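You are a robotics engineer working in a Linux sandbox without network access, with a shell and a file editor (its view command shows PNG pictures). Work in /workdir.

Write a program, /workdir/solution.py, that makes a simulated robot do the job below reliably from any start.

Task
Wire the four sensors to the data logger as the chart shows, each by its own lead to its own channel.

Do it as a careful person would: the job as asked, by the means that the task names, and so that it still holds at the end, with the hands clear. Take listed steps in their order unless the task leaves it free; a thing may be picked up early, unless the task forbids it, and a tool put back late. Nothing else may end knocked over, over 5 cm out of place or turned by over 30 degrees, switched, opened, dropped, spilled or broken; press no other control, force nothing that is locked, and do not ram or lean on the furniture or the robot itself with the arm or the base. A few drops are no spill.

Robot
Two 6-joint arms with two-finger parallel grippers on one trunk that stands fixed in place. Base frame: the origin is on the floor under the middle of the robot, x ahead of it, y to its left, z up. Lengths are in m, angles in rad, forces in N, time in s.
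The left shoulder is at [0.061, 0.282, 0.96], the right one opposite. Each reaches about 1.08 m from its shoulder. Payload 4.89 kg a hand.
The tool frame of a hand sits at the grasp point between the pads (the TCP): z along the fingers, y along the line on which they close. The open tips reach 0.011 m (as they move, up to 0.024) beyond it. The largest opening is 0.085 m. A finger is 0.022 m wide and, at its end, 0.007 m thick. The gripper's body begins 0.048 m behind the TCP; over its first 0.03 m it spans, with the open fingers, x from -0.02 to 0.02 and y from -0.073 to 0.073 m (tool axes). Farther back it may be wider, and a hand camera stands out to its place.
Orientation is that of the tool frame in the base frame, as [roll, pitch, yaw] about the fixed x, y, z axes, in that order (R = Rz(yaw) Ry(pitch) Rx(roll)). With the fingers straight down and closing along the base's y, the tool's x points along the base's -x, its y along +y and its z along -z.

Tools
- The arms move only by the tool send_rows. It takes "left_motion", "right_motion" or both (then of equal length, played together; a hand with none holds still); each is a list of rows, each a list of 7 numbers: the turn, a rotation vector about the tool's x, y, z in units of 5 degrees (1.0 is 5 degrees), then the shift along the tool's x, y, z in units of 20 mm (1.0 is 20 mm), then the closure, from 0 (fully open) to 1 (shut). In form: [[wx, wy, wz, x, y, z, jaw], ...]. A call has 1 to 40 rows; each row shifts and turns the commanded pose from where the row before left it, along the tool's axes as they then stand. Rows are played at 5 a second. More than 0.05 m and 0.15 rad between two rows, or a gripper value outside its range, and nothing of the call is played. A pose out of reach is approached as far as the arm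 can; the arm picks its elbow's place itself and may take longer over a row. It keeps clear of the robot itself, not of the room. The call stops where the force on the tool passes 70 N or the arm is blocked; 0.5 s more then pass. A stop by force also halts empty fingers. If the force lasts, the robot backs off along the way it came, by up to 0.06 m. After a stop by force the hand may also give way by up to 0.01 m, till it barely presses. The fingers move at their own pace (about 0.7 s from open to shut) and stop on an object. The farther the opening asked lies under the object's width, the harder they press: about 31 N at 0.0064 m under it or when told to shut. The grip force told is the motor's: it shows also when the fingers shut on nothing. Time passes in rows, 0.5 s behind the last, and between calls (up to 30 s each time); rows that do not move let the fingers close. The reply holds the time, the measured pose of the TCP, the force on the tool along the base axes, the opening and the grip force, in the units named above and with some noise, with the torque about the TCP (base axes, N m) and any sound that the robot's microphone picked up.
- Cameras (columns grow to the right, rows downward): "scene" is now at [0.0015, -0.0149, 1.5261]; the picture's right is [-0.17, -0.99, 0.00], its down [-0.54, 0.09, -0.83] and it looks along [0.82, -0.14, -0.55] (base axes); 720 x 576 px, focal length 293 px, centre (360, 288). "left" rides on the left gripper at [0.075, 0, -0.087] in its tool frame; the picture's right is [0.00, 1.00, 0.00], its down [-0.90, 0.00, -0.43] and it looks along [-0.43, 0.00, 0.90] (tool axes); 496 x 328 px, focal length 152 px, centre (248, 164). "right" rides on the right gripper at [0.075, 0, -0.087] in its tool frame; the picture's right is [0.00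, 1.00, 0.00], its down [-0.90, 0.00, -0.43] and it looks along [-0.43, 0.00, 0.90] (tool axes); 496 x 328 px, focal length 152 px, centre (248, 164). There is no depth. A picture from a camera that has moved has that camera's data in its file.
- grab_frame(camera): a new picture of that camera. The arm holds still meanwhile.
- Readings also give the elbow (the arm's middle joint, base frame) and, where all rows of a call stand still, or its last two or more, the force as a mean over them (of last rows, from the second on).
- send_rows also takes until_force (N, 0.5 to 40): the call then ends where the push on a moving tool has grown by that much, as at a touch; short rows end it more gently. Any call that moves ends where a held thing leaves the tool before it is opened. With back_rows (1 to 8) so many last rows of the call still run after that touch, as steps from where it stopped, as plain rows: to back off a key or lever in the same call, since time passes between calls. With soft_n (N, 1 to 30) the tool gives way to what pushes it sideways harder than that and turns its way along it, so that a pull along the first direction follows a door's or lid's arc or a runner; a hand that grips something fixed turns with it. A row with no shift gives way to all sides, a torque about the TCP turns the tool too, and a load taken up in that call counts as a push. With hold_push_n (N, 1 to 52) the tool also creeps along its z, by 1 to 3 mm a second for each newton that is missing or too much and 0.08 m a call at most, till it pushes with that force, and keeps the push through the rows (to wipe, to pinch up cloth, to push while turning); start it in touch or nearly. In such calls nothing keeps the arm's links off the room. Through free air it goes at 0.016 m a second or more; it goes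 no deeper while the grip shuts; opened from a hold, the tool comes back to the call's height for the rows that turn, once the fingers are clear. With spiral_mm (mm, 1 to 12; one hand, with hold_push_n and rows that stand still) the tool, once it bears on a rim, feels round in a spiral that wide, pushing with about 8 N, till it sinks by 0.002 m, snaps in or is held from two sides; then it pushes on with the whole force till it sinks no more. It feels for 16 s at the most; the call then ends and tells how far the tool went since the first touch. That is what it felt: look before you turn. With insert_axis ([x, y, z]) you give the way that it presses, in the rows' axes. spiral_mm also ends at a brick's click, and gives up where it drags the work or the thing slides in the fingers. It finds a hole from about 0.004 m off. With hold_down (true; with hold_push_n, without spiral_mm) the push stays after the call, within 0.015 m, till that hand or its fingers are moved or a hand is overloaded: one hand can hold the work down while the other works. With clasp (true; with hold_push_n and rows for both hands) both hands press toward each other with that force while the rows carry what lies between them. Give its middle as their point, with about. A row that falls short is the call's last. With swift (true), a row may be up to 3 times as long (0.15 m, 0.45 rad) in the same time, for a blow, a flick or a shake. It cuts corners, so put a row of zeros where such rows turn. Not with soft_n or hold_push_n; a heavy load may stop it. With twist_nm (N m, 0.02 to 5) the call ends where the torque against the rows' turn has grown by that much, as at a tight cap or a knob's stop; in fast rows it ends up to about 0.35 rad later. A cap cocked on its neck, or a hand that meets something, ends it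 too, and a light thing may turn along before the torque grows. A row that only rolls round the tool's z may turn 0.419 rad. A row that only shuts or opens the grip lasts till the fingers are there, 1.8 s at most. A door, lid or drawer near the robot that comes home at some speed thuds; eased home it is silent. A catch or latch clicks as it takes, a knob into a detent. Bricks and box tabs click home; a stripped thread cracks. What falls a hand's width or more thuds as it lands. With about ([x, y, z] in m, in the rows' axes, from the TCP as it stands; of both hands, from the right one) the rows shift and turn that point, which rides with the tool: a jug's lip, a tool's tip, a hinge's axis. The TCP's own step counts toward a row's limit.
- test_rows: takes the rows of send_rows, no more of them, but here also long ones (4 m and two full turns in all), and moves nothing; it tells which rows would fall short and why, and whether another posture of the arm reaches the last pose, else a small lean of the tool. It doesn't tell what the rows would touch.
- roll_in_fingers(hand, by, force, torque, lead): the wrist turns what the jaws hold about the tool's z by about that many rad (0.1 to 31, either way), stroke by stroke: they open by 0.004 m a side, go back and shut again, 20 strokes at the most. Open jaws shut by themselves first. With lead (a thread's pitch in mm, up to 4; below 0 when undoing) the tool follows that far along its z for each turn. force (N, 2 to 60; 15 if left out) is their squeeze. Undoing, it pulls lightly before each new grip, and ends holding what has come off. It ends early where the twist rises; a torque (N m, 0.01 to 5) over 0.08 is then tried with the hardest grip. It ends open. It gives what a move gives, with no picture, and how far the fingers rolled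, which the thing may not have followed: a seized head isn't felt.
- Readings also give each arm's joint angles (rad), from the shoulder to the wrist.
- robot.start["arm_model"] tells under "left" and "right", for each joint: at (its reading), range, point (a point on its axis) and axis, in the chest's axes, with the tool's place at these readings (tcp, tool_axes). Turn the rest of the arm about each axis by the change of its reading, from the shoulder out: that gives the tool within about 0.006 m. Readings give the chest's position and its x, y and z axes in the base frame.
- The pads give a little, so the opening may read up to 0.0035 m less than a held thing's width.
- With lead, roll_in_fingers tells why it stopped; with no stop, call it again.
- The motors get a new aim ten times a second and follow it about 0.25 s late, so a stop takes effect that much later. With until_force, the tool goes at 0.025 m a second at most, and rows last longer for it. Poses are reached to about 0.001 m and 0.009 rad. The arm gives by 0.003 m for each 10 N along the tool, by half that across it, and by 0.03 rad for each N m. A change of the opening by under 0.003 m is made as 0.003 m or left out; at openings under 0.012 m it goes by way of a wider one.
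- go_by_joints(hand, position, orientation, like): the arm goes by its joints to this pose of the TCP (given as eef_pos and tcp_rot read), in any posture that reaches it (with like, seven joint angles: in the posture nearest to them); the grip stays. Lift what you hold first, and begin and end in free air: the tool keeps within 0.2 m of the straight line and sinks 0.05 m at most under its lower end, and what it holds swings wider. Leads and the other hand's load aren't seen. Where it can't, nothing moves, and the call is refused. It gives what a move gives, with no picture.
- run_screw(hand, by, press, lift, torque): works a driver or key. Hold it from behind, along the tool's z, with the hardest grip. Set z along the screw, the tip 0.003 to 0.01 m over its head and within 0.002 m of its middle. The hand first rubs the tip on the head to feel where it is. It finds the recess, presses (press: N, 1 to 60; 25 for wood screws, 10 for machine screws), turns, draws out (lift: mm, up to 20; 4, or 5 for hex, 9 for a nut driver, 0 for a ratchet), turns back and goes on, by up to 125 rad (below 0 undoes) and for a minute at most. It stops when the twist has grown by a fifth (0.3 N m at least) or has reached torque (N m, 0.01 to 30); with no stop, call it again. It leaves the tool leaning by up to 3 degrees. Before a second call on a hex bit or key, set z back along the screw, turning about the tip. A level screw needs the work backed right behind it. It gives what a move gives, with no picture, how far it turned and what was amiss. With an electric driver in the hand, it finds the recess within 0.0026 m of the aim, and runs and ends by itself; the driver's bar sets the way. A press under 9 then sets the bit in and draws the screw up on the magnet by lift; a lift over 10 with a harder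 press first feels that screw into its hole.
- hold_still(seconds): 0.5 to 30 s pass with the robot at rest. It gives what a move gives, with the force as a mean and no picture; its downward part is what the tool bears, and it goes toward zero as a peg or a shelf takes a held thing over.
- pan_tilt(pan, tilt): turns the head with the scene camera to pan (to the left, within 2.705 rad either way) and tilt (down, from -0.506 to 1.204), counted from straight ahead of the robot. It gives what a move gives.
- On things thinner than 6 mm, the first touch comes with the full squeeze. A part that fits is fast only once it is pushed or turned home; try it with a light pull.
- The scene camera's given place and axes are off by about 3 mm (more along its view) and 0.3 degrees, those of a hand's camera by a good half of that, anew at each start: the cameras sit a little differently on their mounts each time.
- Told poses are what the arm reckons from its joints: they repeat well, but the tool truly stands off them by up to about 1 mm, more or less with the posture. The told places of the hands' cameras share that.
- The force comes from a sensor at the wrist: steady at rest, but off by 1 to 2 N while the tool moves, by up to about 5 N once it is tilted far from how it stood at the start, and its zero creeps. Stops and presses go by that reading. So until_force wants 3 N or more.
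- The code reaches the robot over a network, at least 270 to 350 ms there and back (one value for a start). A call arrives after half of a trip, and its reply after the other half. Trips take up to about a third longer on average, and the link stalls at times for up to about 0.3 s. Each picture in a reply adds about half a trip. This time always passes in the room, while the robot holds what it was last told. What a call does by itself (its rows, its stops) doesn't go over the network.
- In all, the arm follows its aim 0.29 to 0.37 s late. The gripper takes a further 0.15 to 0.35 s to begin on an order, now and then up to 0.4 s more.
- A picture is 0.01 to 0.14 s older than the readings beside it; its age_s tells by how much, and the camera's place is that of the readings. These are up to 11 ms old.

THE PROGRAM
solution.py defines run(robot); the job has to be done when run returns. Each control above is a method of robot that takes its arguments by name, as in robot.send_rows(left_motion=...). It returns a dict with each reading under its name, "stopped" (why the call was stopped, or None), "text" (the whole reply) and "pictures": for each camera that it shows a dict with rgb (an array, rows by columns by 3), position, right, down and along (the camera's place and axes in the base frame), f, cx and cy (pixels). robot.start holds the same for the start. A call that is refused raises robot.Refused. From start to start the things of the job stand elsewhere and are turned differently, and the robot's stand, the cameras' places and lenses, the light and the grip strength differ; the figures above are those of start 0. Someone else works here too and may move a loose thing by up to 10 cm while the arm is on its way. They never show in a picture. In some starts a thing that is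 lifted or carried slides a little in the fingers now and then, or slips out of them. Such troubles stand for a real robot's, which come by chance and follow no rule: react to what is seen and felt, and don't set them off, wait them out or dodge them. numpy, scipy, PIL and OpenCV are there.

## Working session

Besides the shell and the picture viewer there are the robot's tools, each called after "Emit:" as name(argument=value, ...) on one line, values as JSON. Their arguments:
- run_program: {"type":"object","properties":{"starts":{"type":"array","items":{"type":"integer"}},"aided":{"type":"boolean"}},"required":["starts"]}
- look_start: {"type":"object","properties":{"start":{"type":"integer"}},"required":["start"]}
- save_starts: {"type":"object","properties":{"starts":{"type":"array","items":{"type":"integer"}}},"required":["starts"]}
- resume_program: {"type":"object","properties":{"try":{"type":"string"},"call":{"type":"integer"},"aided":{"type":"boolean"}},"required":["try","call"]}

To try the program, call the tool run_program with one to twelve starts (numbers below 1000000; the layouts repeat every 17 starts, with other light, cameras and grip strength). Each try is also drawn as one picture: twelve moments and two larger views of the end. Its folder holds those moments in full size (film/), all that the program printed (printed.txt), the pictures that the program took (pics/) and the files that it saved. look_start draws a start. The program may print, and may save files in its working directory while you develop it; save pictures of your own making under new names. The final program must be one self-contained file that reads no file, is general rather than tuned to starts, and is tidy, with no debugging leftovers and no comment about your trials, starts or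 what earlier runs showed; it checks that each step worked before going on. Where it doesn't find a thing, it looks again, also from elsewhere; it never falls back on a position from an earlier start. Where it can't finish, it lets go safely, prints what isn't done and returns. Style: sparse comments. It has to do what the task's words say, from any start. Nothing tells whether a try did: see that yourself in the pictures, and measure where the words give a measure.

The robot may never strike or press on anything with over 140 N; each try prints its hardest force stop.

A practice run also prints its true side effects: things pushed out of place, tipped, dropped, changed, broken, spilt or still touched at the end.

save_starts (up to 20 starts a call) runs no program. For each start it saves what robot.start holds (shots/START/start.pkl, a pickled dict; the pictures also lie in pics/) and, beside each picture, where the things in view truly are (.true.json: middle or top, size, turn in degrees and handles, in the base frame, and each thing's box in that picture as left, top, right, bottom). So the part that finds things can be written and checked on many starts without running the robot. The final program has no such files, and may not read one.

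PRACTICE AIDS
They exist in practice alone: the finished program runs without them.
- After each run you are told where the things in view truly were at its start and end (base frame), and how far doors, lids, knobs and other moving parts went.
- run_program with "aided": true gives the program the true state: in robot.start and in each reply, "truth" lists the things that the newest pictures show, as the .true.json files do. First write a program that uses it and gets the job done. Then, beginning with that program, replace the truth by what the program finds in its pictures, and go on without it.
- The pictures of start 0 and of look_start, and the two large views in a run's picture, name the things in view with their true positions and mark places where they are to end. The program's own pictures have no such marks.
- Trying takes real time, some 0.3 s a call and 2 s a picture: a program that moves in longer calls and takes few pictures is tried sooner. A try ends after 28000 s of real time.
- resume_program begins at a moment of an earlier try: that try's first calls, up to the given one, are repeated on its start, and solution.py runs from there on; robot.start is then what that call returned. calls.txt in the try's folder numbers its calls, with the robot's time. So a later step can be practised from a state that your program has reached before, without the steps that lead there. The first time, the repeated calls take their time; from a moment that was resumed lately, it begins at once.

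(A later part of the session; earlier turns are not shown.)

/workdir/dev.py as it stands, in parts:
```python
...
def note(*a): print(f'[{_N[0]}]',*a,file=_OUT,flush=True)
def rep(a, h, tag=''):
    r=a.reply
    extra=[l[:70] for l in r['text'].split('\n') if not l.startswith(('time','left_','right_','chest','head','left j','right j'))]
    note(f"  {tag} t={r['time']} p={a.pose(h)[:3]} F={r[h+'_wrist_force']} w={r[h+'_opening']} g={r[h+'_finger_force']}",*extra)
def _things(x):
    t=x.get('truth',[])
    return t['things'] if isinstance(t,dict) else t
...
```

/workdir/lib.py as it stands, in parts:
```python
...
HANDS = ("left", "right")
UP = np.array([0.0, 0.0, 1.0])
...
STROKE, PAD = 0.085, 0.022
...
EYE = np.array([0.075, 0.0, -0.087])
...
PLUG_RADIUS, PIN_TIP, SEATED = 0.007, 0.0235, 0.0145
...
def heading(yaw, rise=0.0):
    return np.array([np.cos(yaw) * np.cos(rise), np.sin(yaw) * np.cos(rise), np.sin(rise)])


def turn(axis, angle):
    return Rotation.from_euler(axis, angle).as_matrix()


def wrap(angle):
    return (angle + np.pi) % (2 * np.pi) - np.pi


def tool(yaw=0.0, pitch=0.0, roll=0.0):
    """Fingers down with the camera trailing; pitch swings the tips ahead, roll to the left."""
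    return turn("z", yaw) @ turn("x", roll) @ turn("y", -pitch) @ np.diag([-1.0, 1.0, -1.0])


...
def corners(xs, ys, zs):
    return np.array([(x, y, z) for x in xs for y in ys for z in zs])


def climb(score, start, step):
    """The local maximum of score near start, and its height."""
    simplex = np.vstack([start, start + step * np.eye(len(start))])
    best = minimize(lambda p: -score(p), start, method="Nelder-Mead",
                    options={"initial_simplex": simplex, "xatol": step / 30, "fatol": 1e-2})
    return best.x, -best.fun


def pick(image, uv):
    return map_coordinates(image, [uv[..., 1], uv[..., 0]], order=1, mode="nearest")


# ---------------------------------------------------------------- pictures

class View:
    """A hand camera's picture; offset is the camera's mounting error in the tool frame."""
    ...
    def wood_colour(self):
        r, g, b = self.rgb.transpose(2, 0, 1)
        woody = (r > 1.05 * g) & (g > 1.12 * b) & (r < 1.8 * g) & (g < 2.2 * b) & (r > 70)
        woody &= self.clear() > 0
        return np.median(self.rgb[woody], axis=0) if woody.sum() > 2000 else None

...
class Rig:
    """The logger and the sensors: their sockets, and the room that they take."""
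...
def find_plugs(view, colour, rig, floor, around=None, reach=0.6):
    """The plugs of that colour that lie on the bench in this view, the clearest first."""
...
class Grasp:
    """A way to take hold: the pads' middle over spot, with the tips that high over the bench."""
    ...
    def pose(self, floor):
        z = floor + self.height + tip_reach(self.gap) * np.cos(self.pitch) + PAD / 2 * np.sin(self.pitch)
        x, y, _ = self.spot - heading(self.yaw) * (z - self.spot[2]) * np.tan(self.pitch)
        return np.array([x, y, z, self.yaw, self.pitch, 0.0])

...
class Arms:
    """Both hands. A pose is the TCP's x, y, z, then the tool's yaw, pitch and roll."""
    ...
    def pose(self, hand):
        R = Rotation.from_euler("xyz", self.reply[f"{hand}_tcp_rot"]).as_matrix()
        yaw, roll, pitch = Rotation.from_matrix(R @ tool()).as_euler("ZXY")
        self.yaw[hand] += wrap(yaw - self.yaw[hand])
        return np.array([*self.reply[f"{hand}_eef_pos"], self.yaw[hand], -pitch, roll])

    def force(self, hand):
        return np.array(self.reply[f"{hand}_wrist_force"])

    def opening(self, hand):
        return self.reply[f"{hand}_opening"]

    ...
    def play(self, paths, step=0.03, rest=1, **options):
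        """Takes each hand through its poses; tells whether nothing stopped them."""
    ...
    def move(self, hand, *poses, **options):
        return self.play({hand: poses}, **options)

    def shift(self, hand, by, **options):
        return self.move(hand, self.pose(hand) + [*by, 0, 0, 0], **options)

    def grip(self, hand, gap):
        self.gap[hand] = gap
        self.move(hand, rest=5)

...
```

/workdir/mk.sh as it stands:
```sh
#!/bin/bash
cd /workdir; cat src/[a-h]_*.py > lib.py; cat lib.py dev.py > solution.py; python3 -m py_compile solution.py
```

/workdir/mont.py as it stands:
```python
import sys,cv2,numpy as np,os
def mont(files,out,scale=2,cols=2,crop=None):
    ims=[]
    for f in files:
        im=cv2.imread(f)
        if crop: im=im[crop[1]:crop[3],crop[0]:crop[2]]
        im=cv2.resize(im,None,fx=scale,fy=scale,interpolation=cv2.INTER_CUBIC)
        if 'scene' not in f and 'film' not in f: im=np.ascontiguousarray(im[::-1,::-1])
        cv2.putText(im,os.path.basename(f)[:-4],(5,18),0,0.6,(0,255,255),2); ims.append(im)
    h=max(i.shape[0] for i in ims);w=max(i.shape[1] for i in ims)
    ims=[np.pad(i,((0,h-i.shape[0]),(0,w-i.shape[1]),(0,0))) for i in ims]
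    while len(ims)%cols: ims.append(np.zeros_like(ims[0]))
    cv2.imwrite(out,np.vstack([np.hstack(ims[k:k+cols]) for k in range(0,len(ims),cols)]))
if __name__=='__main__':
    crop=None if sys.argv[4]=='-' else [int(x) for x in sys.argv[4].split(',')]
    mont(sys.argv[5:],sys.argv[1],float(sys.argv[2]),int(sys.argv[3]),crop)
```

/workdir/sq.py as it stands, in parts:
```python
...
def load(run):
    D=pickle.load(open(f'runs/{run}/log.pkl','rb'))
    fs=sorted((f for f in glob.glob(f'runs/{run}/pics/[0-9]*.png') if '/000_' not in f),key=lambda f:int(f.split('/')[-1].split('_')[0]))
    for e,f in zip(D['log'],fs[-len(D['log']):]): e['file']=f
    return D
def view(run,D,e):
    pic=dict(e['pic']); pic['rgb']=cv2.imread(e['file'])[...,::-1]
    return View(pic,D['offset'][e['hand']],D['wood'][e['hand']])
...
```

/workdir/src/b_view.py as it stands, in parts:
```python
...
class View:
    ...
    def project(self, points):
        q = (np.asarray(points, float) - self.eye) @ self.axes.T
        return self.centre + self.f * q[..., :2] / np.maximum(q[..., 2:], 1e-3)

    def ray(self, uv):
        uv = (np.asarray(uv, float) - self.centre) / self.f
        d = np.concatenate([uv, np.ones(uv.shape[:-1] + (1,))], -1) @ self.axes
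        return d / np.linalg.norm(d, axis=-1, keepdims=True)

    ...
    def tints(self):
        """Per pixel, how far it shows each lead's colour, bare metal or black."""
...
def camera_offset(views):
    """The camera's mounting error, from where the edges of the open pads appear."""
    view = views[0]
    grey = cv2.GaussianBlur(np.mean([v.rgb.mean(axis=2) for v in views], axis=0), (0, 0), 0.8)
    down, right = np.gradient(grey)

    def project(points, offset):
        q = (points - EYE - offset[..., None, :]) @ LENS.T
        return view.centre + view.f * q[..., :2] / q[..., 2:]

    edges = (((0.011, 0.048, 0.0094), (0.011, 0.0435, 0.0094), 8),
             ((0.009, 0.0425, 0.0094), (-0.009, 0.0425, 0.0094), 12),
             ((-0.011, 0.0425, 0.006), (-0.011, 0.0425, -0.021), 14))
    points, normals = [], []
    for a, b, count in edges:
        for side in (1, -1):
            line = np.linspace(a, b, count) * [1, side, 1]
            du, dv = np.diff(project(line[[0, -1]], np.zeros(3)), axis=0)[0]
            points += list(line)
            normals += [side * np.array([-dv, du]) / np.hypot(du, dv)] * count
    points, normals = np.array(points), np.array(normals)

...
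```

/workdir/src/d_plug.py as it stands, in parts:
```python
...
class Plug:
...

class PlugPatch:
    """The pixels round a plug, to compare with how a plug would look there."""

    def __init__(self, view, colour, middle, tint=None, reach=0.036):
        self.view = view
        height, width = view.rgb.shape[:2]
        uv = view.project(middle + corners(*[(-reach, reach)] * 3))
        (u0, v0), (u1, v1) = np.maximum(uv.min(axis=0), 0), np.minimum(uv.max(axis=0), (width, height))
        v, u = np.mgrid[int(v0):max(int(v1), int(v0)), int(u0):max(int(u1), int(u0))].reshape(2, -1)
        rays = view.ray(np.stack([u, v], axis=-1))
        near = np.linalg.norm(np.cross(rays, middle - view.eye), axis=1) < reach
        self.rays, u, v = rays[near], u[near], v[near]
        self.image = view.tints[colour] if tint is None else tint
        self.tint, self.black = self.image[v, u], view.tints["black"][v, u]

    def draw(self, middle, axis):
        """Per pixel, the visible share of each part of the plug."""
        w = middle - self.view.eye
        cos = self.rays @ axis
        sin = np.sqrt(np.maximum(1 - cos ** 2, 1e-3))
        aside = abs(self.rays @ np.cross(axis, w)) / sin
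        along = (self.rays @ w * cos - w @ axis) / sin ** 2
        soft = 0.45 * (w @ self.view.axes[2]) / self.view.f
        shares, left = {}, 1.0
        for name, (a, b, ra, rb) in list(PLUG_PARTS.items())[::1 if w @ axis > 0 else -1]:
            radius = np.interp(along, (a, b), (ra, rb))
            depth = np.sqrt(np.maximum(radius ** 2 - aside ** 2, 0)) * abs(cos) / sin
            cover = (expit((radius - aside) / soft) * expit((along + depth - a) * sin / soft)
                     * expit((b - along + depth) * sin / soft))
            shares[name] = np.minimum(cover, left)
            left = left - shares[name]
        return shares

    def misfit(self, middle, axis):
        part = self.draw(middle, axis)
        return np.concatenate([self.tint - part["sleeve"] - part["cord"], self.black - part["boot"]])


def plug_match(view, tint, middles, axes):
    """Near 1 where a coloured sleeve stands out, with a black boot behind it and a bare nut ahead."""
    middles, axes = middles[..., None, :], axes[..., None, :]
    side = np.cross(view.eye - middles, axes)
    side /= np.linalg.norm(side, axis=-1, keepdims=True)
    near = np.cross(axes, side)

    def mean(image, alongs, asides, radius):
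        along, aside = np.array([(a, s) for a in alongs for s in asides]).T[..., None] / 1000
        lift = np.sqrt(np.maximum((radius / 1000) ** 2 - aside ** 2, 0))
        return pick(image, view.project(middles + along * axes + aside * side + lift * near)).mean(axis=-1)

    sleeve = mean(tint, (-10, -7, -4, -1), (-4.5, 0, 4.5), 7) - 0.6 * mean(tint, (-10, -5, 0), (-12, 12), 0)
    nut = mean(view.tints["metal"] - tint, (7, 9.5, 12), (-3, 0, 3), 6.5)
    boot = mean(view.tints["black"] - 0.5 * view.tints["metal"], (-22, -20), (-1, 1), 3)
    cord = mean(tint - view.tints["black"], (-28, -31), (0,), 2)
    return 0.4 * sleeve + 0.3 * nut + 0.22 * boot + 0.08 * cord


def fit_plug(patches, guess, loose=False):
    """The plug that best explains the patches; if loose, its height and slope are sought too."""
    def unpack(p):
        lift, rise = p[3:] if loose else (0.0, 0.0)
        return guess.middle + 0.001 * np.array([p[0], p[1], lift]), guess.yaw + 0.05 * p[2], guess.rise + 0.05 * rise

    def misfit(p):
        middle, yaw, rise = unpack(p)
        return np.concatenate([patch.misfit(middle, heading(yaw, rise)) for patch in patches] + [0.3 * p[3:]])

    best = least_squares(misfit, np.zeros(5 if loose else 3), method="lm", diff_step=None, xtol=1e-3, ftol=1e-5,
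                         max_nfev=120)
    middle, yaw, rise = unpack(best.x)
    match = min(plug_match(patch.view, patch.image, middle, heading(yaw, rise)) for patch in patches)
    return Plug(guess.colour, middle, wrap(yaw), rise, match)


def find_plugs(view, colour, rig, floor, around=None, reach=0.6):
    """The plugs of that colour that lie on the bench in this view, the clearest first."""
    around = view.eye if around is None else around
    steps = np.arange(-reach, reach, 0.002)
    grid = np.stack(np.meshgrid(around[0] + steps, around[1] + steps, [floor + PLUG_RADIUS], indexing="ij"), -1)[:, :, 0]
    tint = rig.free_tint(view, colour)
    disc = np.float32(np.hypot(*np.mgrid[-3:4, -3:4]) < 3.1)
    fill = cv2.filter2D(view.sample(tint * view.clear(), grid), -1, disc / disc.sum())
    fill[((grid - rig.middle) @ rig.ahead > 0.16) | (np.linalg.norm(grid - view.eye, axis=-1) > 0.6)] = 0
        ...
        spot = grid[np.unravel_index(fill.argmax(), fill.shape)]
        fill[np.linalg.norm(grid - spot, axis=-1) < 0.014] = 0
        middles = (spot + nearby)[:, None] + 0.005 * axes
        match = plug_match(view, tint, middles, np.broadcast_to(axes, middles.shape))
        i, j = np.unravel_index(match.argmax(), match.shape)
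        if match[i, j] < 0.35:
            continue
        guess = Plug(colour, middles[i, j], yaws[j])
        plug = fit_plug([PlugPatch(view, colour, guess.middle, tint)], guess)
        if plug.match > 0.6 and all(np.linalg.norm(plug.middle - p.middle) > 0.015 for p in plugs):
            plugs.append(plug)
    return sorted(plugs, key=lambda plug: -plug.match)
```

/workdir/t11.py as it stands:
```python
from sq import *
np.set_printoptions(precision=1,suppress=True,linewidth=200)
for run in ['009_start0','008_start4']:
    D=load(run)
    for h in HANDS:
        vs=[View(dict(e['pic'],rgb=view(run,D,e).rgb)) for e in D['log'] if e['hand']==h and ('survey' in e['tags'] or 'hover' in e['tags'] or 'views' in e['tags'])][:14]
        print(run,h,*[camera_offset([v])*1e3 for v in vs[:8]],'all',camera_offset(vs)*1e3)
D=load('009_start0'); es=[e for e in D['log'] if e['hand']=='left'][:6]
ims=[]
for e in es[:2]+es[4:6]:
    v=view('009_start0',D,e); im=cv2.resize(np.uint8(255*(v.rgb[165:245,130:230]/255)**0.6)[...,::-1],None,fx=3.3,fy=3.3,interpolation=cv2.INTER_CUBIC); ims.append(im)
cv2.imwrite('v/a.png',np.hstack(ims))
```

View /workdir/v/seq.png

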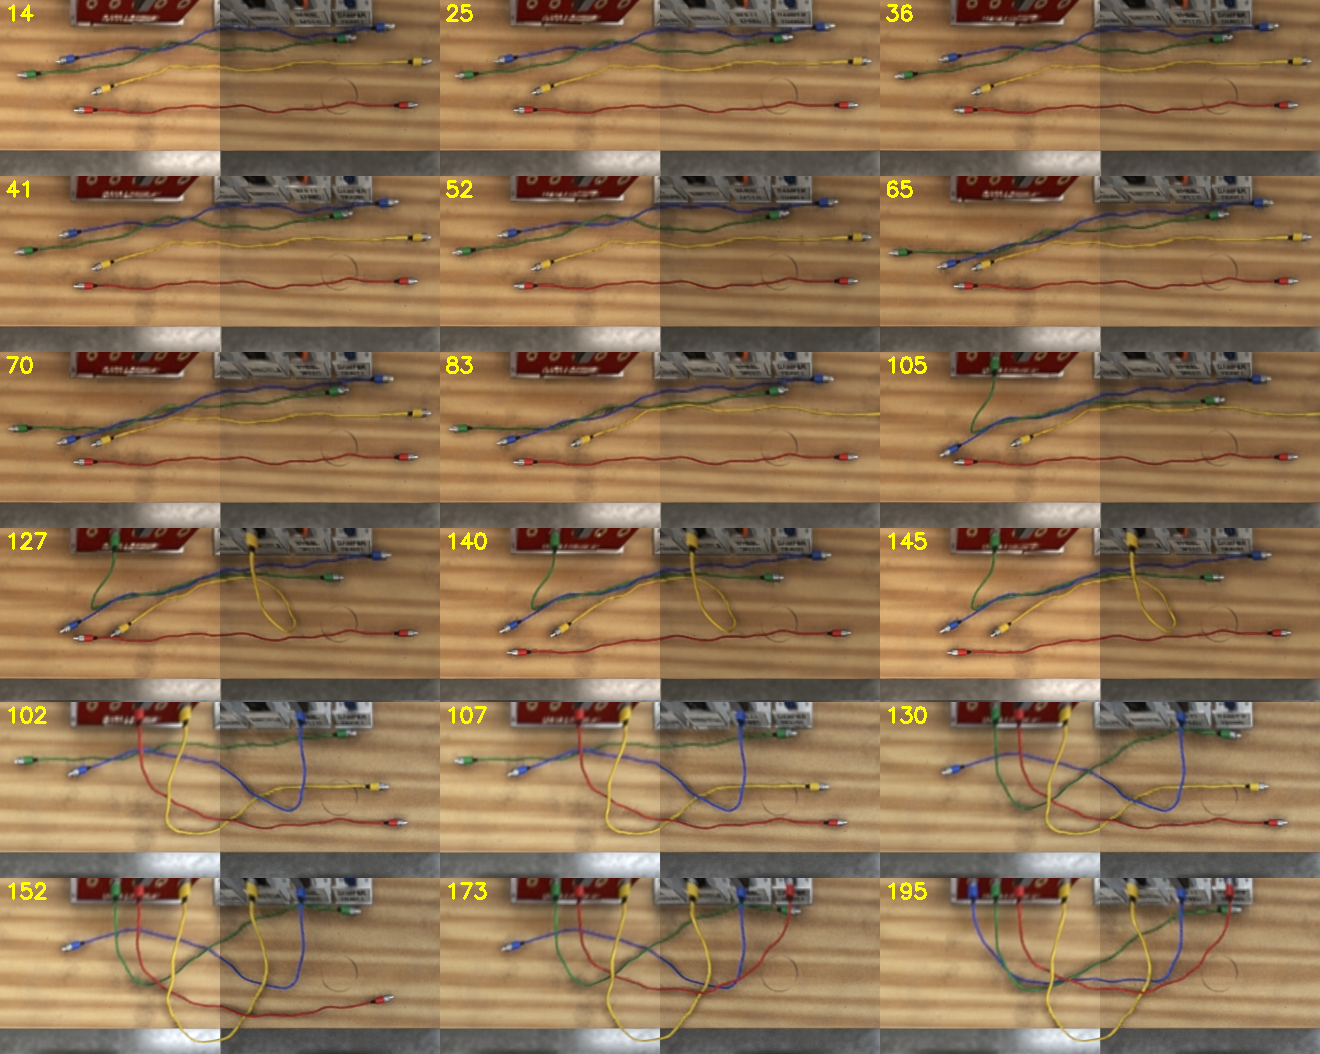

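```bash
cd /workdir; cat > exp2.py <<'E'

def run(robot):
    a=Arms(robot); d=np.radians; rng=np.random.default_rng(1)
    # side view of the right gripper
    a.play({'left':[[0.70,0.12,0.93,-1.57,1.1,0]],'right':[[0.74,-0.12,0.88,0,0,0]]},rest=2)
    robot.grab_frame(camera='left')
    a.move('right',[0.74,-0.12,0.88,-1.57,0,0],rest=2); robot.grab_frame(camera='left')
    a.play({'left':[[0.70,0.35,0.95,0,0.2,0]],'right':[[0.70,-0.35,0.9,0,0.0,0]]},rest=2)
    # camera over the logger (start 4: face x 0.85, y 0.055..0.255)
    h='left'; a.gap[h]=0.022
    a.move(h,[0.875,0.335,0.9,1.57,0.45,0],rest=3)
    a.move(h,[0.875,0.335,0.772,1.57,0.45,0],until_force=4,step=0.004); rep(a,h,'camera on logger')
    p=a.pose(h); note('eye',p[:3]+tool(*p[3:])@EYE)
    a.move(h,[0.875,0.335,0.9,1.57,0.45,0],[0.70,0.35,0.95,0,0.2,0])
    h='right'; a.gap[h]=STROKE
    rig=Rig(np.array([[0.85,0.155+k*0.039,0.788] for k in (2,1,0,-1,-2)]),np.array([[0.85,0.155-0.21-k*0.082,0.788] for k in range(4)]))
    variants=[(0,0,0),(12,0,0),(0,0.026,0),(12,0.026,0),(0,0,0.5),(12,0,0.5)]*3
    wood=None; c=np.array([0.715,-0.375,0.747])
    for pre,shut,pitch in variants:
        a.move(h,[c[0],c[1],0.83,0,0,0],rest=2)
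        x=robot.grab_frame(camera=h); v=View(x['pictures'][h]); wood=v.wood_colour() if wood is None else wood; v.wood=wood
        c=np.array(min((t['centre'] for t in _things(x) if t['name']=='yellow plug'),key=lambda q:q[1]))
        p=find_plugs(v,'yellow',rig,0.74,c,0.04)[0]; e=rng.uniform(-0.002,0.002)
        g=Grasp(c+e*p.axis+[0,0,0.003],p.yaw+np.pi/2,pitch,0.038,0.008,None); low=g.pose(0.74)
        a.gap[h]=0.038; a.move(h,low+[0,0,0.03,0,0,0],low+[0,0,0.008,0,0,0],rest=1)
        a.move(h,low,step=0.0015,until_force=3.5,rest=0); z=a.pose(h)[2]-low[2]
        if pre: a.shift(h,-pre/3300*UP,step=0.002)
        f=a.force(h)[2]
        a.grip(h,shut); note(f'pre {pre} shut {shut} pitch {pitch} e {e*1e3:.1f} touch {z*1e3:.1f} f {f} -> w {a.opening(h)} F {a.force(h)} g',a.reply[h+'_finger_force'],c)
        a.grip(h,0.04); a.shift(h,0.03*UP,rest=0)
E
cat lib.py dev.py exp2.py > solution.py
```

```text
(no output)
```

Emit:
run_program(starts=[4], aided=true)

```text
start 4: the program ran to its end; ended at 298 s after 143 calls; force stops 0; side effects: none; picture: runs/010_start4/film.png
truly, at the start (base frame, m): green lead middle [0.743, 0.039, 0.743]; green plug middle [0.761, 0.356, 0.747], turned -2.0 degrees; green plug middle [0.644, -0.248, 0.747], turned 156.0 degrees; yellow lead middle [0.702, -0.056, 0.744]; yellow plug middle [0.697, 0.264, 0.747], turned -171.0 degrees; yellow plug middle [0.715, -0.375, 0.747], turned -2.0 degrees; blue lead middle [0.803, 0.075, 0.743]; blue plug middle [0.828, 0.395, 0.747], turned -4.0 degrees; blue plug middle [0.778, -0.245, 0.747], turned 172.0 degrees; red lead middle [0.637, 0.007, 0.743]; red plug middle [0.651, 0.327, 0.747], turned 0.0 degrees; red plug middle [0.627, -0.314, 0.747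], turned -176.0 degrees
truly, at the end (base frame, m): green lead middle [0.74, 0.039, 0.743]; green plug middle [0.76, 0.356, 0.747], turned -3.0 degrees; green plug middle [0.643, -0.256, 0.747], turned 162.0 degrees; yellow lead middle [0.693, -0.014, 0.743]; yellow plug middle [0.7, 0.304, 0.747], turned -175.0 degrees; yellow plug middle [0.728, -0.322, 0.747], turned 12.0 degrees; blue lead middle [0.803, 0.075, 0.743]; blue plug middle [0.828, 0.395, 0.747], turned -4.0 degrees; blue plug middle [0.778, -0.245, 0.747], turned 172.0 degrees; red lead middle [0.637, 0.007, 0.743]; red plug middle [0.651, 0.327, 0.747], turned 0.0 degrees; red plug middle [0.627, -0.314, 0.747], turned -175.0 degrees
```

```bash
cd /workdir; cut -c1-170 runs/010_start4/log.txt; p=runs/010_start4/pics; python3 mont.py v/a.png 2.5 2 130,40,370,240 $(ls $p/0*left.png | sed -n 2,3p)
```

```text
[0]   camera on logger t=28.4 p=[0.8759 0.3357 0.7862] F=[-0.3, 0.0, 0.9] w=0.0224 g=0.0 stopped in row 32 (left hand): the force on the tool changed by as muc
[0] eye [0.8758 0.2301 0.8315]
[0] pre 0 shut 0 pitch 0 e 0.0 touch 2.6 f 0.1 -> w 0.0281 F [-0.7  0.2  3.6] g 37.9 [ 0.715 -0.375  0.747]
[0] pre 12 shut 0 pitch 0 e 1.8 touch 3.6 f 8.4 -> w 0.0375 F [-1.3  1.9  9.3] g 34.3 [ 0.715 -0.376  0.747]
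[0] pre 0 shut 0.026 pitch 0 e -1.4 touch 2.6 f -1.0 -> w 0.0281 F [-0.9 -0.3  3.9] g 18.1 [ 0.714 -0.375  0.747]
[0] pre 12 shut 0.026 pitch 0 e 1.8 touch 3.1 f 3.9 -> w 0.0281 F [-2.9  1.8  9.8] g 16.9 [ 0.714 -0.374  0.747]
[0] pre 0 shut 0 pitch 0.5 e -0.8 touch -0.3 f -1.7 -> w 0.0 F [-0.6  0.  -2.1] g 28.4 [ 0.715 -0.375  0.747]
[0] pre 12 shut 0 pitch 0.5 e -0.3 touch 0.1 f -0.8 -> w 0.0 F [ 0.1  0.5 -0.9] g 29.9 [ 0.719 -0.363  0.747]
[0] pre 0 shut 0 pitch 0 e 1.3 touch 3.3 f -0.3 -> w 0.0281 F [0.3 0.2 3.7] g 38.3 [ 0.725 -0.352  0.747]
[0] pre 12 shut 0 pitch 0 e -0.4 touch 3.0 f 5.2 -> w 0.0267 F [ 0.   0.3 14.5] g 35.0 [ 0.725 -0.353  0.747]
[0] pre 0 shut 0.026 pitch 0 e 0.2 touch 2.8 f 1.7 -> w 0.0281 F [-0.3  0.8  3.6] g 16.5 [ 0.724 -0.349  0.747]
[0] pre 12 shut 0.026 pitch 0 e -1.9 touch 2.5 f 6.8 -> w 0.0275 F [ 2.  -2.5 10.5] g 17.4 [ 0.723 -0.349  0.747]
[0] pre 0 shut 0 pitch 0.5 e 1.0 touch -0.4 f -1.8 -> w 0.0 F [-0.7 -1.   1.1] g 27.3 [ 0.722 -0.347  0.748]
[0] pre 12 shut 0 pitch 0.5 e 0.2 touch 0.6 f -1.2 -> w 0.0 F [-1.4  1.  -0.2] g 30.8 [ 0.724 -0.347  0.748]
[0] pre 0 shut 0 pitch 0 e -0.7 touch 2.7 f -1.1 -> w 0.0281 F [-0.9  0.2  2.9] g 34.0 [ 0.729 -0.334  0.748]
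[0] pre 12 shut 0 pitch 0 e 1.2 touch 3.3 f 7.7 -> w 0.0281 F [-2.4  0.   9.6] g 34.7 [ 0.728 -0.334  0.747]
[0] pre 0 shut 0.026 pitch 0 e -0.8 touch 2.5 f 2.2 -> w 0.0281 F [-0.9 -2.6  4.9] g 17.9 [ 0.728 -0.335  0.747]
[0] pre 12 shut 0.026 pitch 0 e -0.2 touch 3.0 f 6.6 -> w 0.0281 F [-2.2 -2.9 10.2] g 18.4 [ 0.728 -0.335  0.747]
[0] pre 0 shut 0 pitch 0.5 e -1.5 touch 0.1 f -1.6 -> w 0.0 F [-0.4  0.4 -1.6] g 29.8 [ 0.728 -0.336  0.747]
[0] pre 12 shut 0 pitch 0.5 e -0.4 touch 0.1 f -0.4 -> w 0.0281 F [-1.5 -0.3  1. ] g 37.7 [ 0.727 -0.323  0.747]
```

View /workdir/v/a.png

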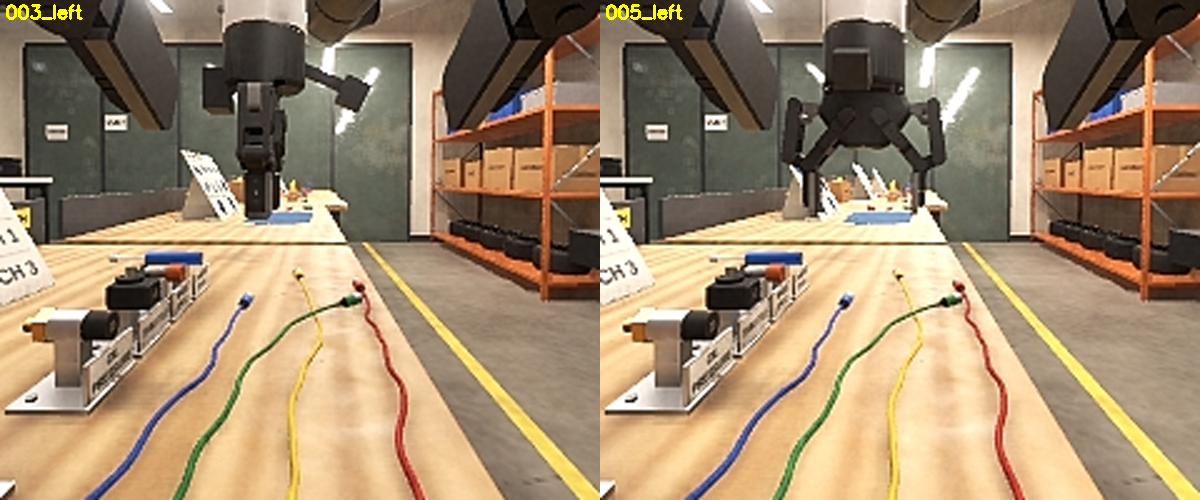

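```bash
cd /workdir; python3 - <<'E'
s=open('src/d_plug.py').read()
a=s.index('class PlugPatch:'); b=s.index('    def draw(self')
s=s[:a]+'''class PlugPatch:
    """The pixels round a plug, or only a strip along it, to compare with how a plug would look."""

    def __init__(self, view, guess, tint, strip=1.0, reach=0.036):
        self.view, self.image = view, tint
        height, width = tint.shape
        uv = view.project(guess.middle + corners(*[(-reach, reach)] * 3))
        (u0, v0), (u1, v1) = np.maximum(uv.min(axis=0), 0), np.minimum(uv.max(axis=0), (width, height))
        v, u = np.mgrid[int(v0):max(int(v1), int(v0)), int(u0):max(int(u1), int(u0))].reshape(2, -1)
        rays, sight = view.ray(np.stack([u, v], axis=-1)), guess.middle - view.eye
        side = np.cross(sight, guess.axis)
        near = np.linalg.norm(np.cross(rays, sight), axis=1) < reach
        near &= abs(rays @ side) * np.linalg.norm(sight) < strip * np.linalg.norm(side)
        self.rays, u, v = rays[near], u[near], v[near]
        self.tint, self.black, self.metal = tint[v, u], view.tints["black"][v, u], view.tints["metal"][v, u]

'''+s[b:]
a=s.index('    def misfit(self'); b=s.index('def plug_match')
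s=s[:a]+'''    def misfit(self, plug):
        part = self.draw(plug.middle, plug.axis)
        return np.concatenate([self.tint - part["sleeve"] - part["cord"], self.black - part["boot"],
                               part["nut"] * (1 + self.tint - self.metal) / 2])


'''+s[b:]
a=s.index('def fit_plug'); b=s.index('def find_plugs')
s=s[:a]+'''def fit_plug(patch, guess, spread):
    """The plug that best explains the patch; spread is the doubt along, aside, up, in yaw and in rise."""
    def moved(p):
        change = p * spread
        return Plug(guess.colour, guess.middle + turn("z", guess.yaw) @ change[:3],
                    wrap(guess.yaw + change[3]), guess.rise + change[4])

    best = least_squares(lambda p: np.concatenate([patch.misfit(moved(p)), 0.7 * p]), np.zeros(5),
                         method="lm", xtol=1e-3, ftol=1e-5, max_nfev=150)
    plug = moved(best.x)
    plug.match = plug_match(patch.view, patch.image, plug.middle, plug.axis)
    return plug


def follow_plug(view, guess, spread):
    """The plug on about the line of the guess, as in the fingers or in a socket."""
    patch = PlugPatch(view, guess, view.tints[guess.colour], strip=0.005)
    middles = guess.middle + np.linspace(-0.012, 0.012, 25)[:, None] * guess.axis
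    match = plug_match(view, patch.image, middles, np.broadcast_to(guess.axis, middles.shape))
    return fit_plug(patch, replace(guess, middle=middles[match.argmax()]), spread)


'''+s[b:]
s=s.replace("plug = fit_plug([PlugPatch(view, colour, guess.middle, tint)], guess)","plug = fit_plug(PlugPatch(view, guess, tint), guess, (0.01, 0.01, 0, 0.5, 0))")
open('src/d_plug.py','w').write(s)
s=open('src/b_view.py').read()
a=s.index('    points, normals = [], []')
s=s[:a]+'''    lines = np.array([np.linspace(a, b, 10) * [1, side, 1] for a, b in edges for side in (1, -1)])
    du, dv = np.diff(project(lines[:, [0, -1]], np.zeros(3)), axis=1)[:, 0].T
    nu, nv = np.array([-dv, du])[..., None] * (np.sign(lines[:, 0, 1]) / np.hypot(du, dv))[:, None]

    def contrast(offset):
        uv = project(lines, offset[..., None, :])
        steps = (pick(right, uv) * nu + pick(down, uv) * nv).mean(axis=-1)
        return 10 * np.sqrt(np.maximum(steps, 0)).mean(axis=-1)

    steps = np.linspace(-0.008, 0.008, 17)
    grid = corners(steps, steps, steps)
    return climb(contrast, grid[contrast(grid).argmax()], 0.0005)[0]


'''
s=s.replace("0.0094), 8)","0.0094))").replace("0.0094), 12)","0.0094))").replace("-0.021), 14))","-0.021)))")
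open('src/b_view.py','w').write(s)
E
./mk.sh; python3 t11.py; cat > t12.py <<'E'
from sq import *
np.set_printoptions(precision=1,suppress=True,linewidth=200)
H=[];S=[]
for run in ['008_start4','009_start0','009_start1','009_start2','009_start3']:
    D=load(run); rig=Rig(D['rows']['left'],D['rows']['right'])
    off={h:camera_offset([View(dict(e['pic'],rgb=view(run,D,e).rgb)) for e in D['log'] if e['hand']==h and 'wire' in e['tags'] and ('hover' in e['tags'] or 'views' in e['tags'])][:6]) for h in HANDS}; D['offset']=off
    for e in D['log']:
        if 'plug_in' in e['tags'] or 'check_seat' in e['tags']:
            h,c=e['end']; v=view(run,D,e); s=D['sockets'][e['end']]
            T=[np.array(t['centre']) for t in e['truth'] if t['name']==c+' plug']
            if not T: continue
            t=min(T,key=lambda t:np.linalg.norm(t-s))
            if 'plug_in' in e['tags']:
                g=Plug(c,v.tcp+v.R@[-0.006,0,0.0205],0.0); p=follow_plug(v,g,(0.003,0.001,0.002,0.02,0.1))
                H.append([*(p.middle-t)*1e3,np.degrees(p.rise),p.match*100]); 
                if abs(H[-1][0])>2 or p.match<0.7: print(run,e['n'],'held',e['end'],np.array(H[-1]),(g.middle-t)*1e3)
            else:
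                g=Plug(c,s-[SEATED,0,0],0.0); p=follow_plug(v,g,(0.005,0.002,0,0,0))
                S.append([*(p.middle-t)*1e3,(p.middle-g.middle)[0]*1e3,p.match*100])
                if abs(S[-1][0])>2 or p.match<0.7: print(run,e['n'],'seat',e['end'],np.array(S[-1]))
for X in (H,S): X=np.array(X); print(len(X),X.mean(0),X.std(0),X.min(0),X.max(0))
E
python3 t12.py
```

```text
009_start0 left [ 0.7 -0.5 -1.2] [ 3.2  0.9 -4. ] [ 2.8  0.9 -5. ] [ 5.1  2.2 -8. ] [ 0.4 -0.5 -1.1] [ 0.3 -0.5 -1.2] [ 0.4 -0.7 -0.7] [-0.1 -0.5 -1.4] all [ 0.5 -0.5 -1.2]
009_start0 right [1.1 0.  1. ] [-0.4  0.2  0.5] [ 4.2 -1.7 -3.6] [ 1.1 -0.   0.9] [-0.9  0.1 -1.4] [0.5 0.  0.6] [-0.1  0.2 -1.2] [1.  0.1 0.6] all [1.1 0.  0.9]
008_start4 left [1.  1.7 1.1] [ 2.   2.1 -0.4] [ 2.4  2.3 -1. ] [ 2.9  3.7 -5.9] [1.6 1.4 0.2] [1.5 1.4 0.4] [1.3 1.5 0.7] [ 1.8  1.5 -0. ] all [1.4 1.6 0.5]
008_start4 right [ 3.2  1.9 -3.8] [ 3.   1.9 -3.2] [ 4.   1.5 -4.6] [ 3.4  2.  -3.8] [ 3.1  1.9 -4.3] [ 2.7  1.9 -4.4] [ 2.8  1.9 -4. ] [ 2.9  1.9 -4. ] all [ 3.2  1.9 -4.1]
008_start4 25 held ('right', 'blue') [-5.1 -0.1  3.4 -4.2 90.3] [-1.2 -0.4  1.6]
008_start4 47 held ('left', 'green') [-9.  -1.1  5.5 -5.9 83.3] [-1.1 -0.9  1.2]
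008_start4 57 seat ('left', 'green') [-2.1 -0.4  0.9  0.1 82.2]
008_start4 69 held ('right', 'yellow') [-7.4  0.8  4.3 -6.3 76.9] [-1.9  0.3  1.5]
008_start4 90 held ('left', 'yellow') [-9.6 -1.2  6.  -7.4 76.2] [-1.7 -1.1  1.2]
008_start4 111 held ('left', 'blue') [-6.6 -0.2  3.8 -3.8 84.7] [-0.9 -0.2  1.1]
008_start4 131 held ('left', 'red') [-8.8 -0.4  6.7 -7.1 78.5] [-0.6 -0.8  2.1]
008_start4 140 seat ('left', 'red') [-2.9 -0.3  1.  -1.3 83.1]
008_start4 153 held ('right', 'green') [-8.4  0.1  5.8 -7.6 95.1] [-1.1  0.1  1.4]
009_start0 99 held ('left', 'yellow') [ -7.7  -0.1   4.5 -10.1  54.2] [-1.2  0.   0. ]
009_start0 139 held ('left', 'red') [-8.4  0.6  6.4 -7.3 68. ] [-2.   0.6  0.3]
009_start0 169 held ('left', 'blue') [-6.7  0.3  5.  -6.  72.5] [-1.2  0.6  0.3]
009_start0 204 held ('right', 'red') [-7.7  2.   4.6 -7.3 74.6] [-1.   1.6  0.8]
009_start0 248 held ('left', 'red') [-8.3  0.2  5.6 -8.1 72.2] [-1.6  0.2  0.3]
009_start0 282 held ('left', 'red') [-7.3  0.1  5.3 -7.5 71.3] [-0.2  0.   0.8]
009_start0 307 held ('right', 'yellow') [-11.6   1.8   6.1 -11.   59.4] [-2.7  1.5  4.4]
009_start0 347 held ('right', 'blue') [-7.8  1.8  3.6  0.9 70.8] [0.3 1.8 3. ]
009_start0 372 held ('left', 'green') [-7.3 -0.3  4.  -7.6 70.3] [-2.4 -0.1 -0.4]
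009_start0 394 held ('left', 'red') [-7.4 -0.2  4.8 -7.3 68.3] [-1.1 -0.1 -0.1]
009_start0 404 seat ('left', 'red') [ 2.   0.8 -1.6  6.9 81.6]
009_start0 416 held ('right', 'green') [-7.9  0.9  4.8 -6.3 80.2] [-0.9  0.9  0.4]
009_start0 484 held ('right', 'yellow') [-10.1   1.2   3.5 -15.   46.6] [0.1 2.6 3.2]
009_start1 48 held ('left', 'red') [-5.2 -1.   4.6 -9.7 79.9] [-1.1 -1.   0.7]
009_start1 57 seat ('left', 'red') [ 2.4 -0.7 -0.7  1.6 76.6]
009_start1 70 held ('left', 'yellow') [ -6.3  -1.5   4.6 -11.4  63.4] [-0.3 -1.3  1. ]
009_start1 79 seat ('left', 'yellow') [ 2.5 -2.  -0.5  2.2 94. ]
009_start1 92 held ('right', 'blue') [-2.8  0.   2.  -4.1 84. ] [ 0.5 -0.2  0. ]
009_start1 100 seat ('right', 'blue') [ 2.1  0.3 -1.2 -0.4 95.9]
009_start1 118 held ('left', 'green') [-2.9 -0.4  2.5 -8.5 83.3] [ 0.  -0.7  1.3]
009_start1 128 seat ('left', 'green') [ 2.8 -0.5 -0.9  1.8 88.4]
009_start1 141 held ('right', 'yellow') [-6.4 -0.5  3.2 -9.9 63.8] [ 0.2 -0.4  1.1]
009_start1 150 seat ('right', 'yellow') [ 2.4 -0.9 -1.4  0.8 97.8]
009_start1 162 held ('right', 'red') [-5.   0.3  3.5 -7.3 79.2] [0.3 0.4 0.5]
009_start1 184 held ('left', 'blue') [-4.6 -1.   5.  -7.8 72.9] [-1.1 -0.8  0.1]
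009_start2 52 held ('left', 'red') [-9.6  1.5  5.  -9.3 64.8] [0.6 1.  0.2]
009_start2 62 seat ('left', 'red') [-2.4  1.2  0.4 -1.5 83.4]
009_start2 75 held ('left', 'green') [-9.4  1.8  4.4 -9.3 66.4] [1.1 1.3 0.4]
009_start2 96 held ('left', 'yellow') [-13.5   1.3   0.8 -23.6  33.2] [1.3 0.9 0.4]
009_start2 118 held ('left', 'blue') [-8.   1.2  5.  -6.5 70.2] [1.4 0.8 0.2]
009_start2 127 seat ('left', 'blue') [-2.5  1.2  0.4 -1.8 85.1]
009_start2 140 held ('right', 'red') [-7.6  0.9  3.1 -9.2 75.9] [-2.2  1.   0.1]
009_start2 162 held ('right', 'green') [-7.5  1.1  3.3 -7.1 79.8] [-2.2  1.1  0.2]
009_start2 182 held ('right', 'blue') [-6.2  0.6  3.4 -5.3 79.3] [-1.3  0.7  0.4]
009_start2 202 held ('right', 'yellow') [-8.4  0.7  3.2 -9.9 69.4] [-1.8  0.9  0.1]
009_start3 94 held ('left', 'green') [-4.   1.4  2.5 -8.5 61.9] [1.8 1.3 0.4]
009_start3 116 held ('right', 'yellow') [-8.7  0.4  4.7 -9.7 56.4] [0.4 0.6 1.2]
009_start3 167 held ('right', 'red') [-7.3 -0.   4.9 -8.7 67.2] [0.8 0.  1.1]
009_start3 188 held ('left', 'red') [ -6.3   0.8   4.7 -10.1  72.6] [0.8 0.8 1.4]
009_start3 210 held ('left', 'yellow') [-7.1  0.5  4.5 -9.6 59.4] [0.  0.7 0.7]
009_start3 219 seat ('left', 'yellow') [ 2.3  1.1 -0.5  1.3 87. ]
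009_start3 242 held ('left', 'blue') [-2.3  0.4  2.3 -5.2 76.2] [0.8 0.4 0.4]
40 [-7.3  0.4  4.3 -8.1 71.3] [ 2.2  0.9  1.3  3.5 11.5] [-13.5  -1.5   0.8 -23.6  33.2] [-2.3  2.   6.7  0.9 95.1]
34 [ 0.2  0.3 -0.7  0.8 91.7] [1.6 0.9 0.8 2.3 6.8] [-2.9 -2.  -2.  -1.8 76.6] [  2.8   1.7   1.    6.9 100. ]
```

```bash
cd /workdir; cat > t13.py <<'E'
from sq import *
ims=[]
for run,n in [('008_start4',25),('008_start4',131),('009_start0',99),('009_start1',118),('009_start2',96),('009_start3',116),('009_start2',140)]:
    D=load(run); e=[e for e in D['log'] if e['n']==n][0]; h,c=e['end']
    D['offset']={h:camera_offset([View(dict(e['pic'],rgb=view(run,D,e).rgb)) for e in D['log'] if e['hand']==h and 'wire' in e['tags'] and ('hover' in e['tags'] or 'views' in e['tags'])][:6])}
    v=view(run,D,e); t=min((np.array(t['centre']) for t in e['truth'] if t['name']==c+' plug'),key=lambda t:np.linalg.norm(t-v.tcp))
    P=PlugPatch(v,Plug(c,t,0),v.tints[c]); vv,uu=np.mgrid[160:222,232:264]; P.rays=v.ray(np.stack([uu,vv],-1)).reshape(-1,3); m=P.draw(t,heading(0))
    mod=np.stack([m['boot'],m['nut'],m['sleeve']+m['cord']],-1).reshape(62,32,3)*255
    T=np.stack([v.tints['black'],v.tints['metal'],v.tints[c]],-1)[160:222,232:264]*255
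    ims.append(np.vstack([cv2.resize(np.uint8(x[::-1,::-1]),None,fx=5,fy=5,interpolation=0) for x in (v.rgb[160:222,232:264,::-1],T,mod)]))
cv2.imwrite('v/a.png',np.hstack(ims))
E
python3 t13.py
```

```text
(no output)
```

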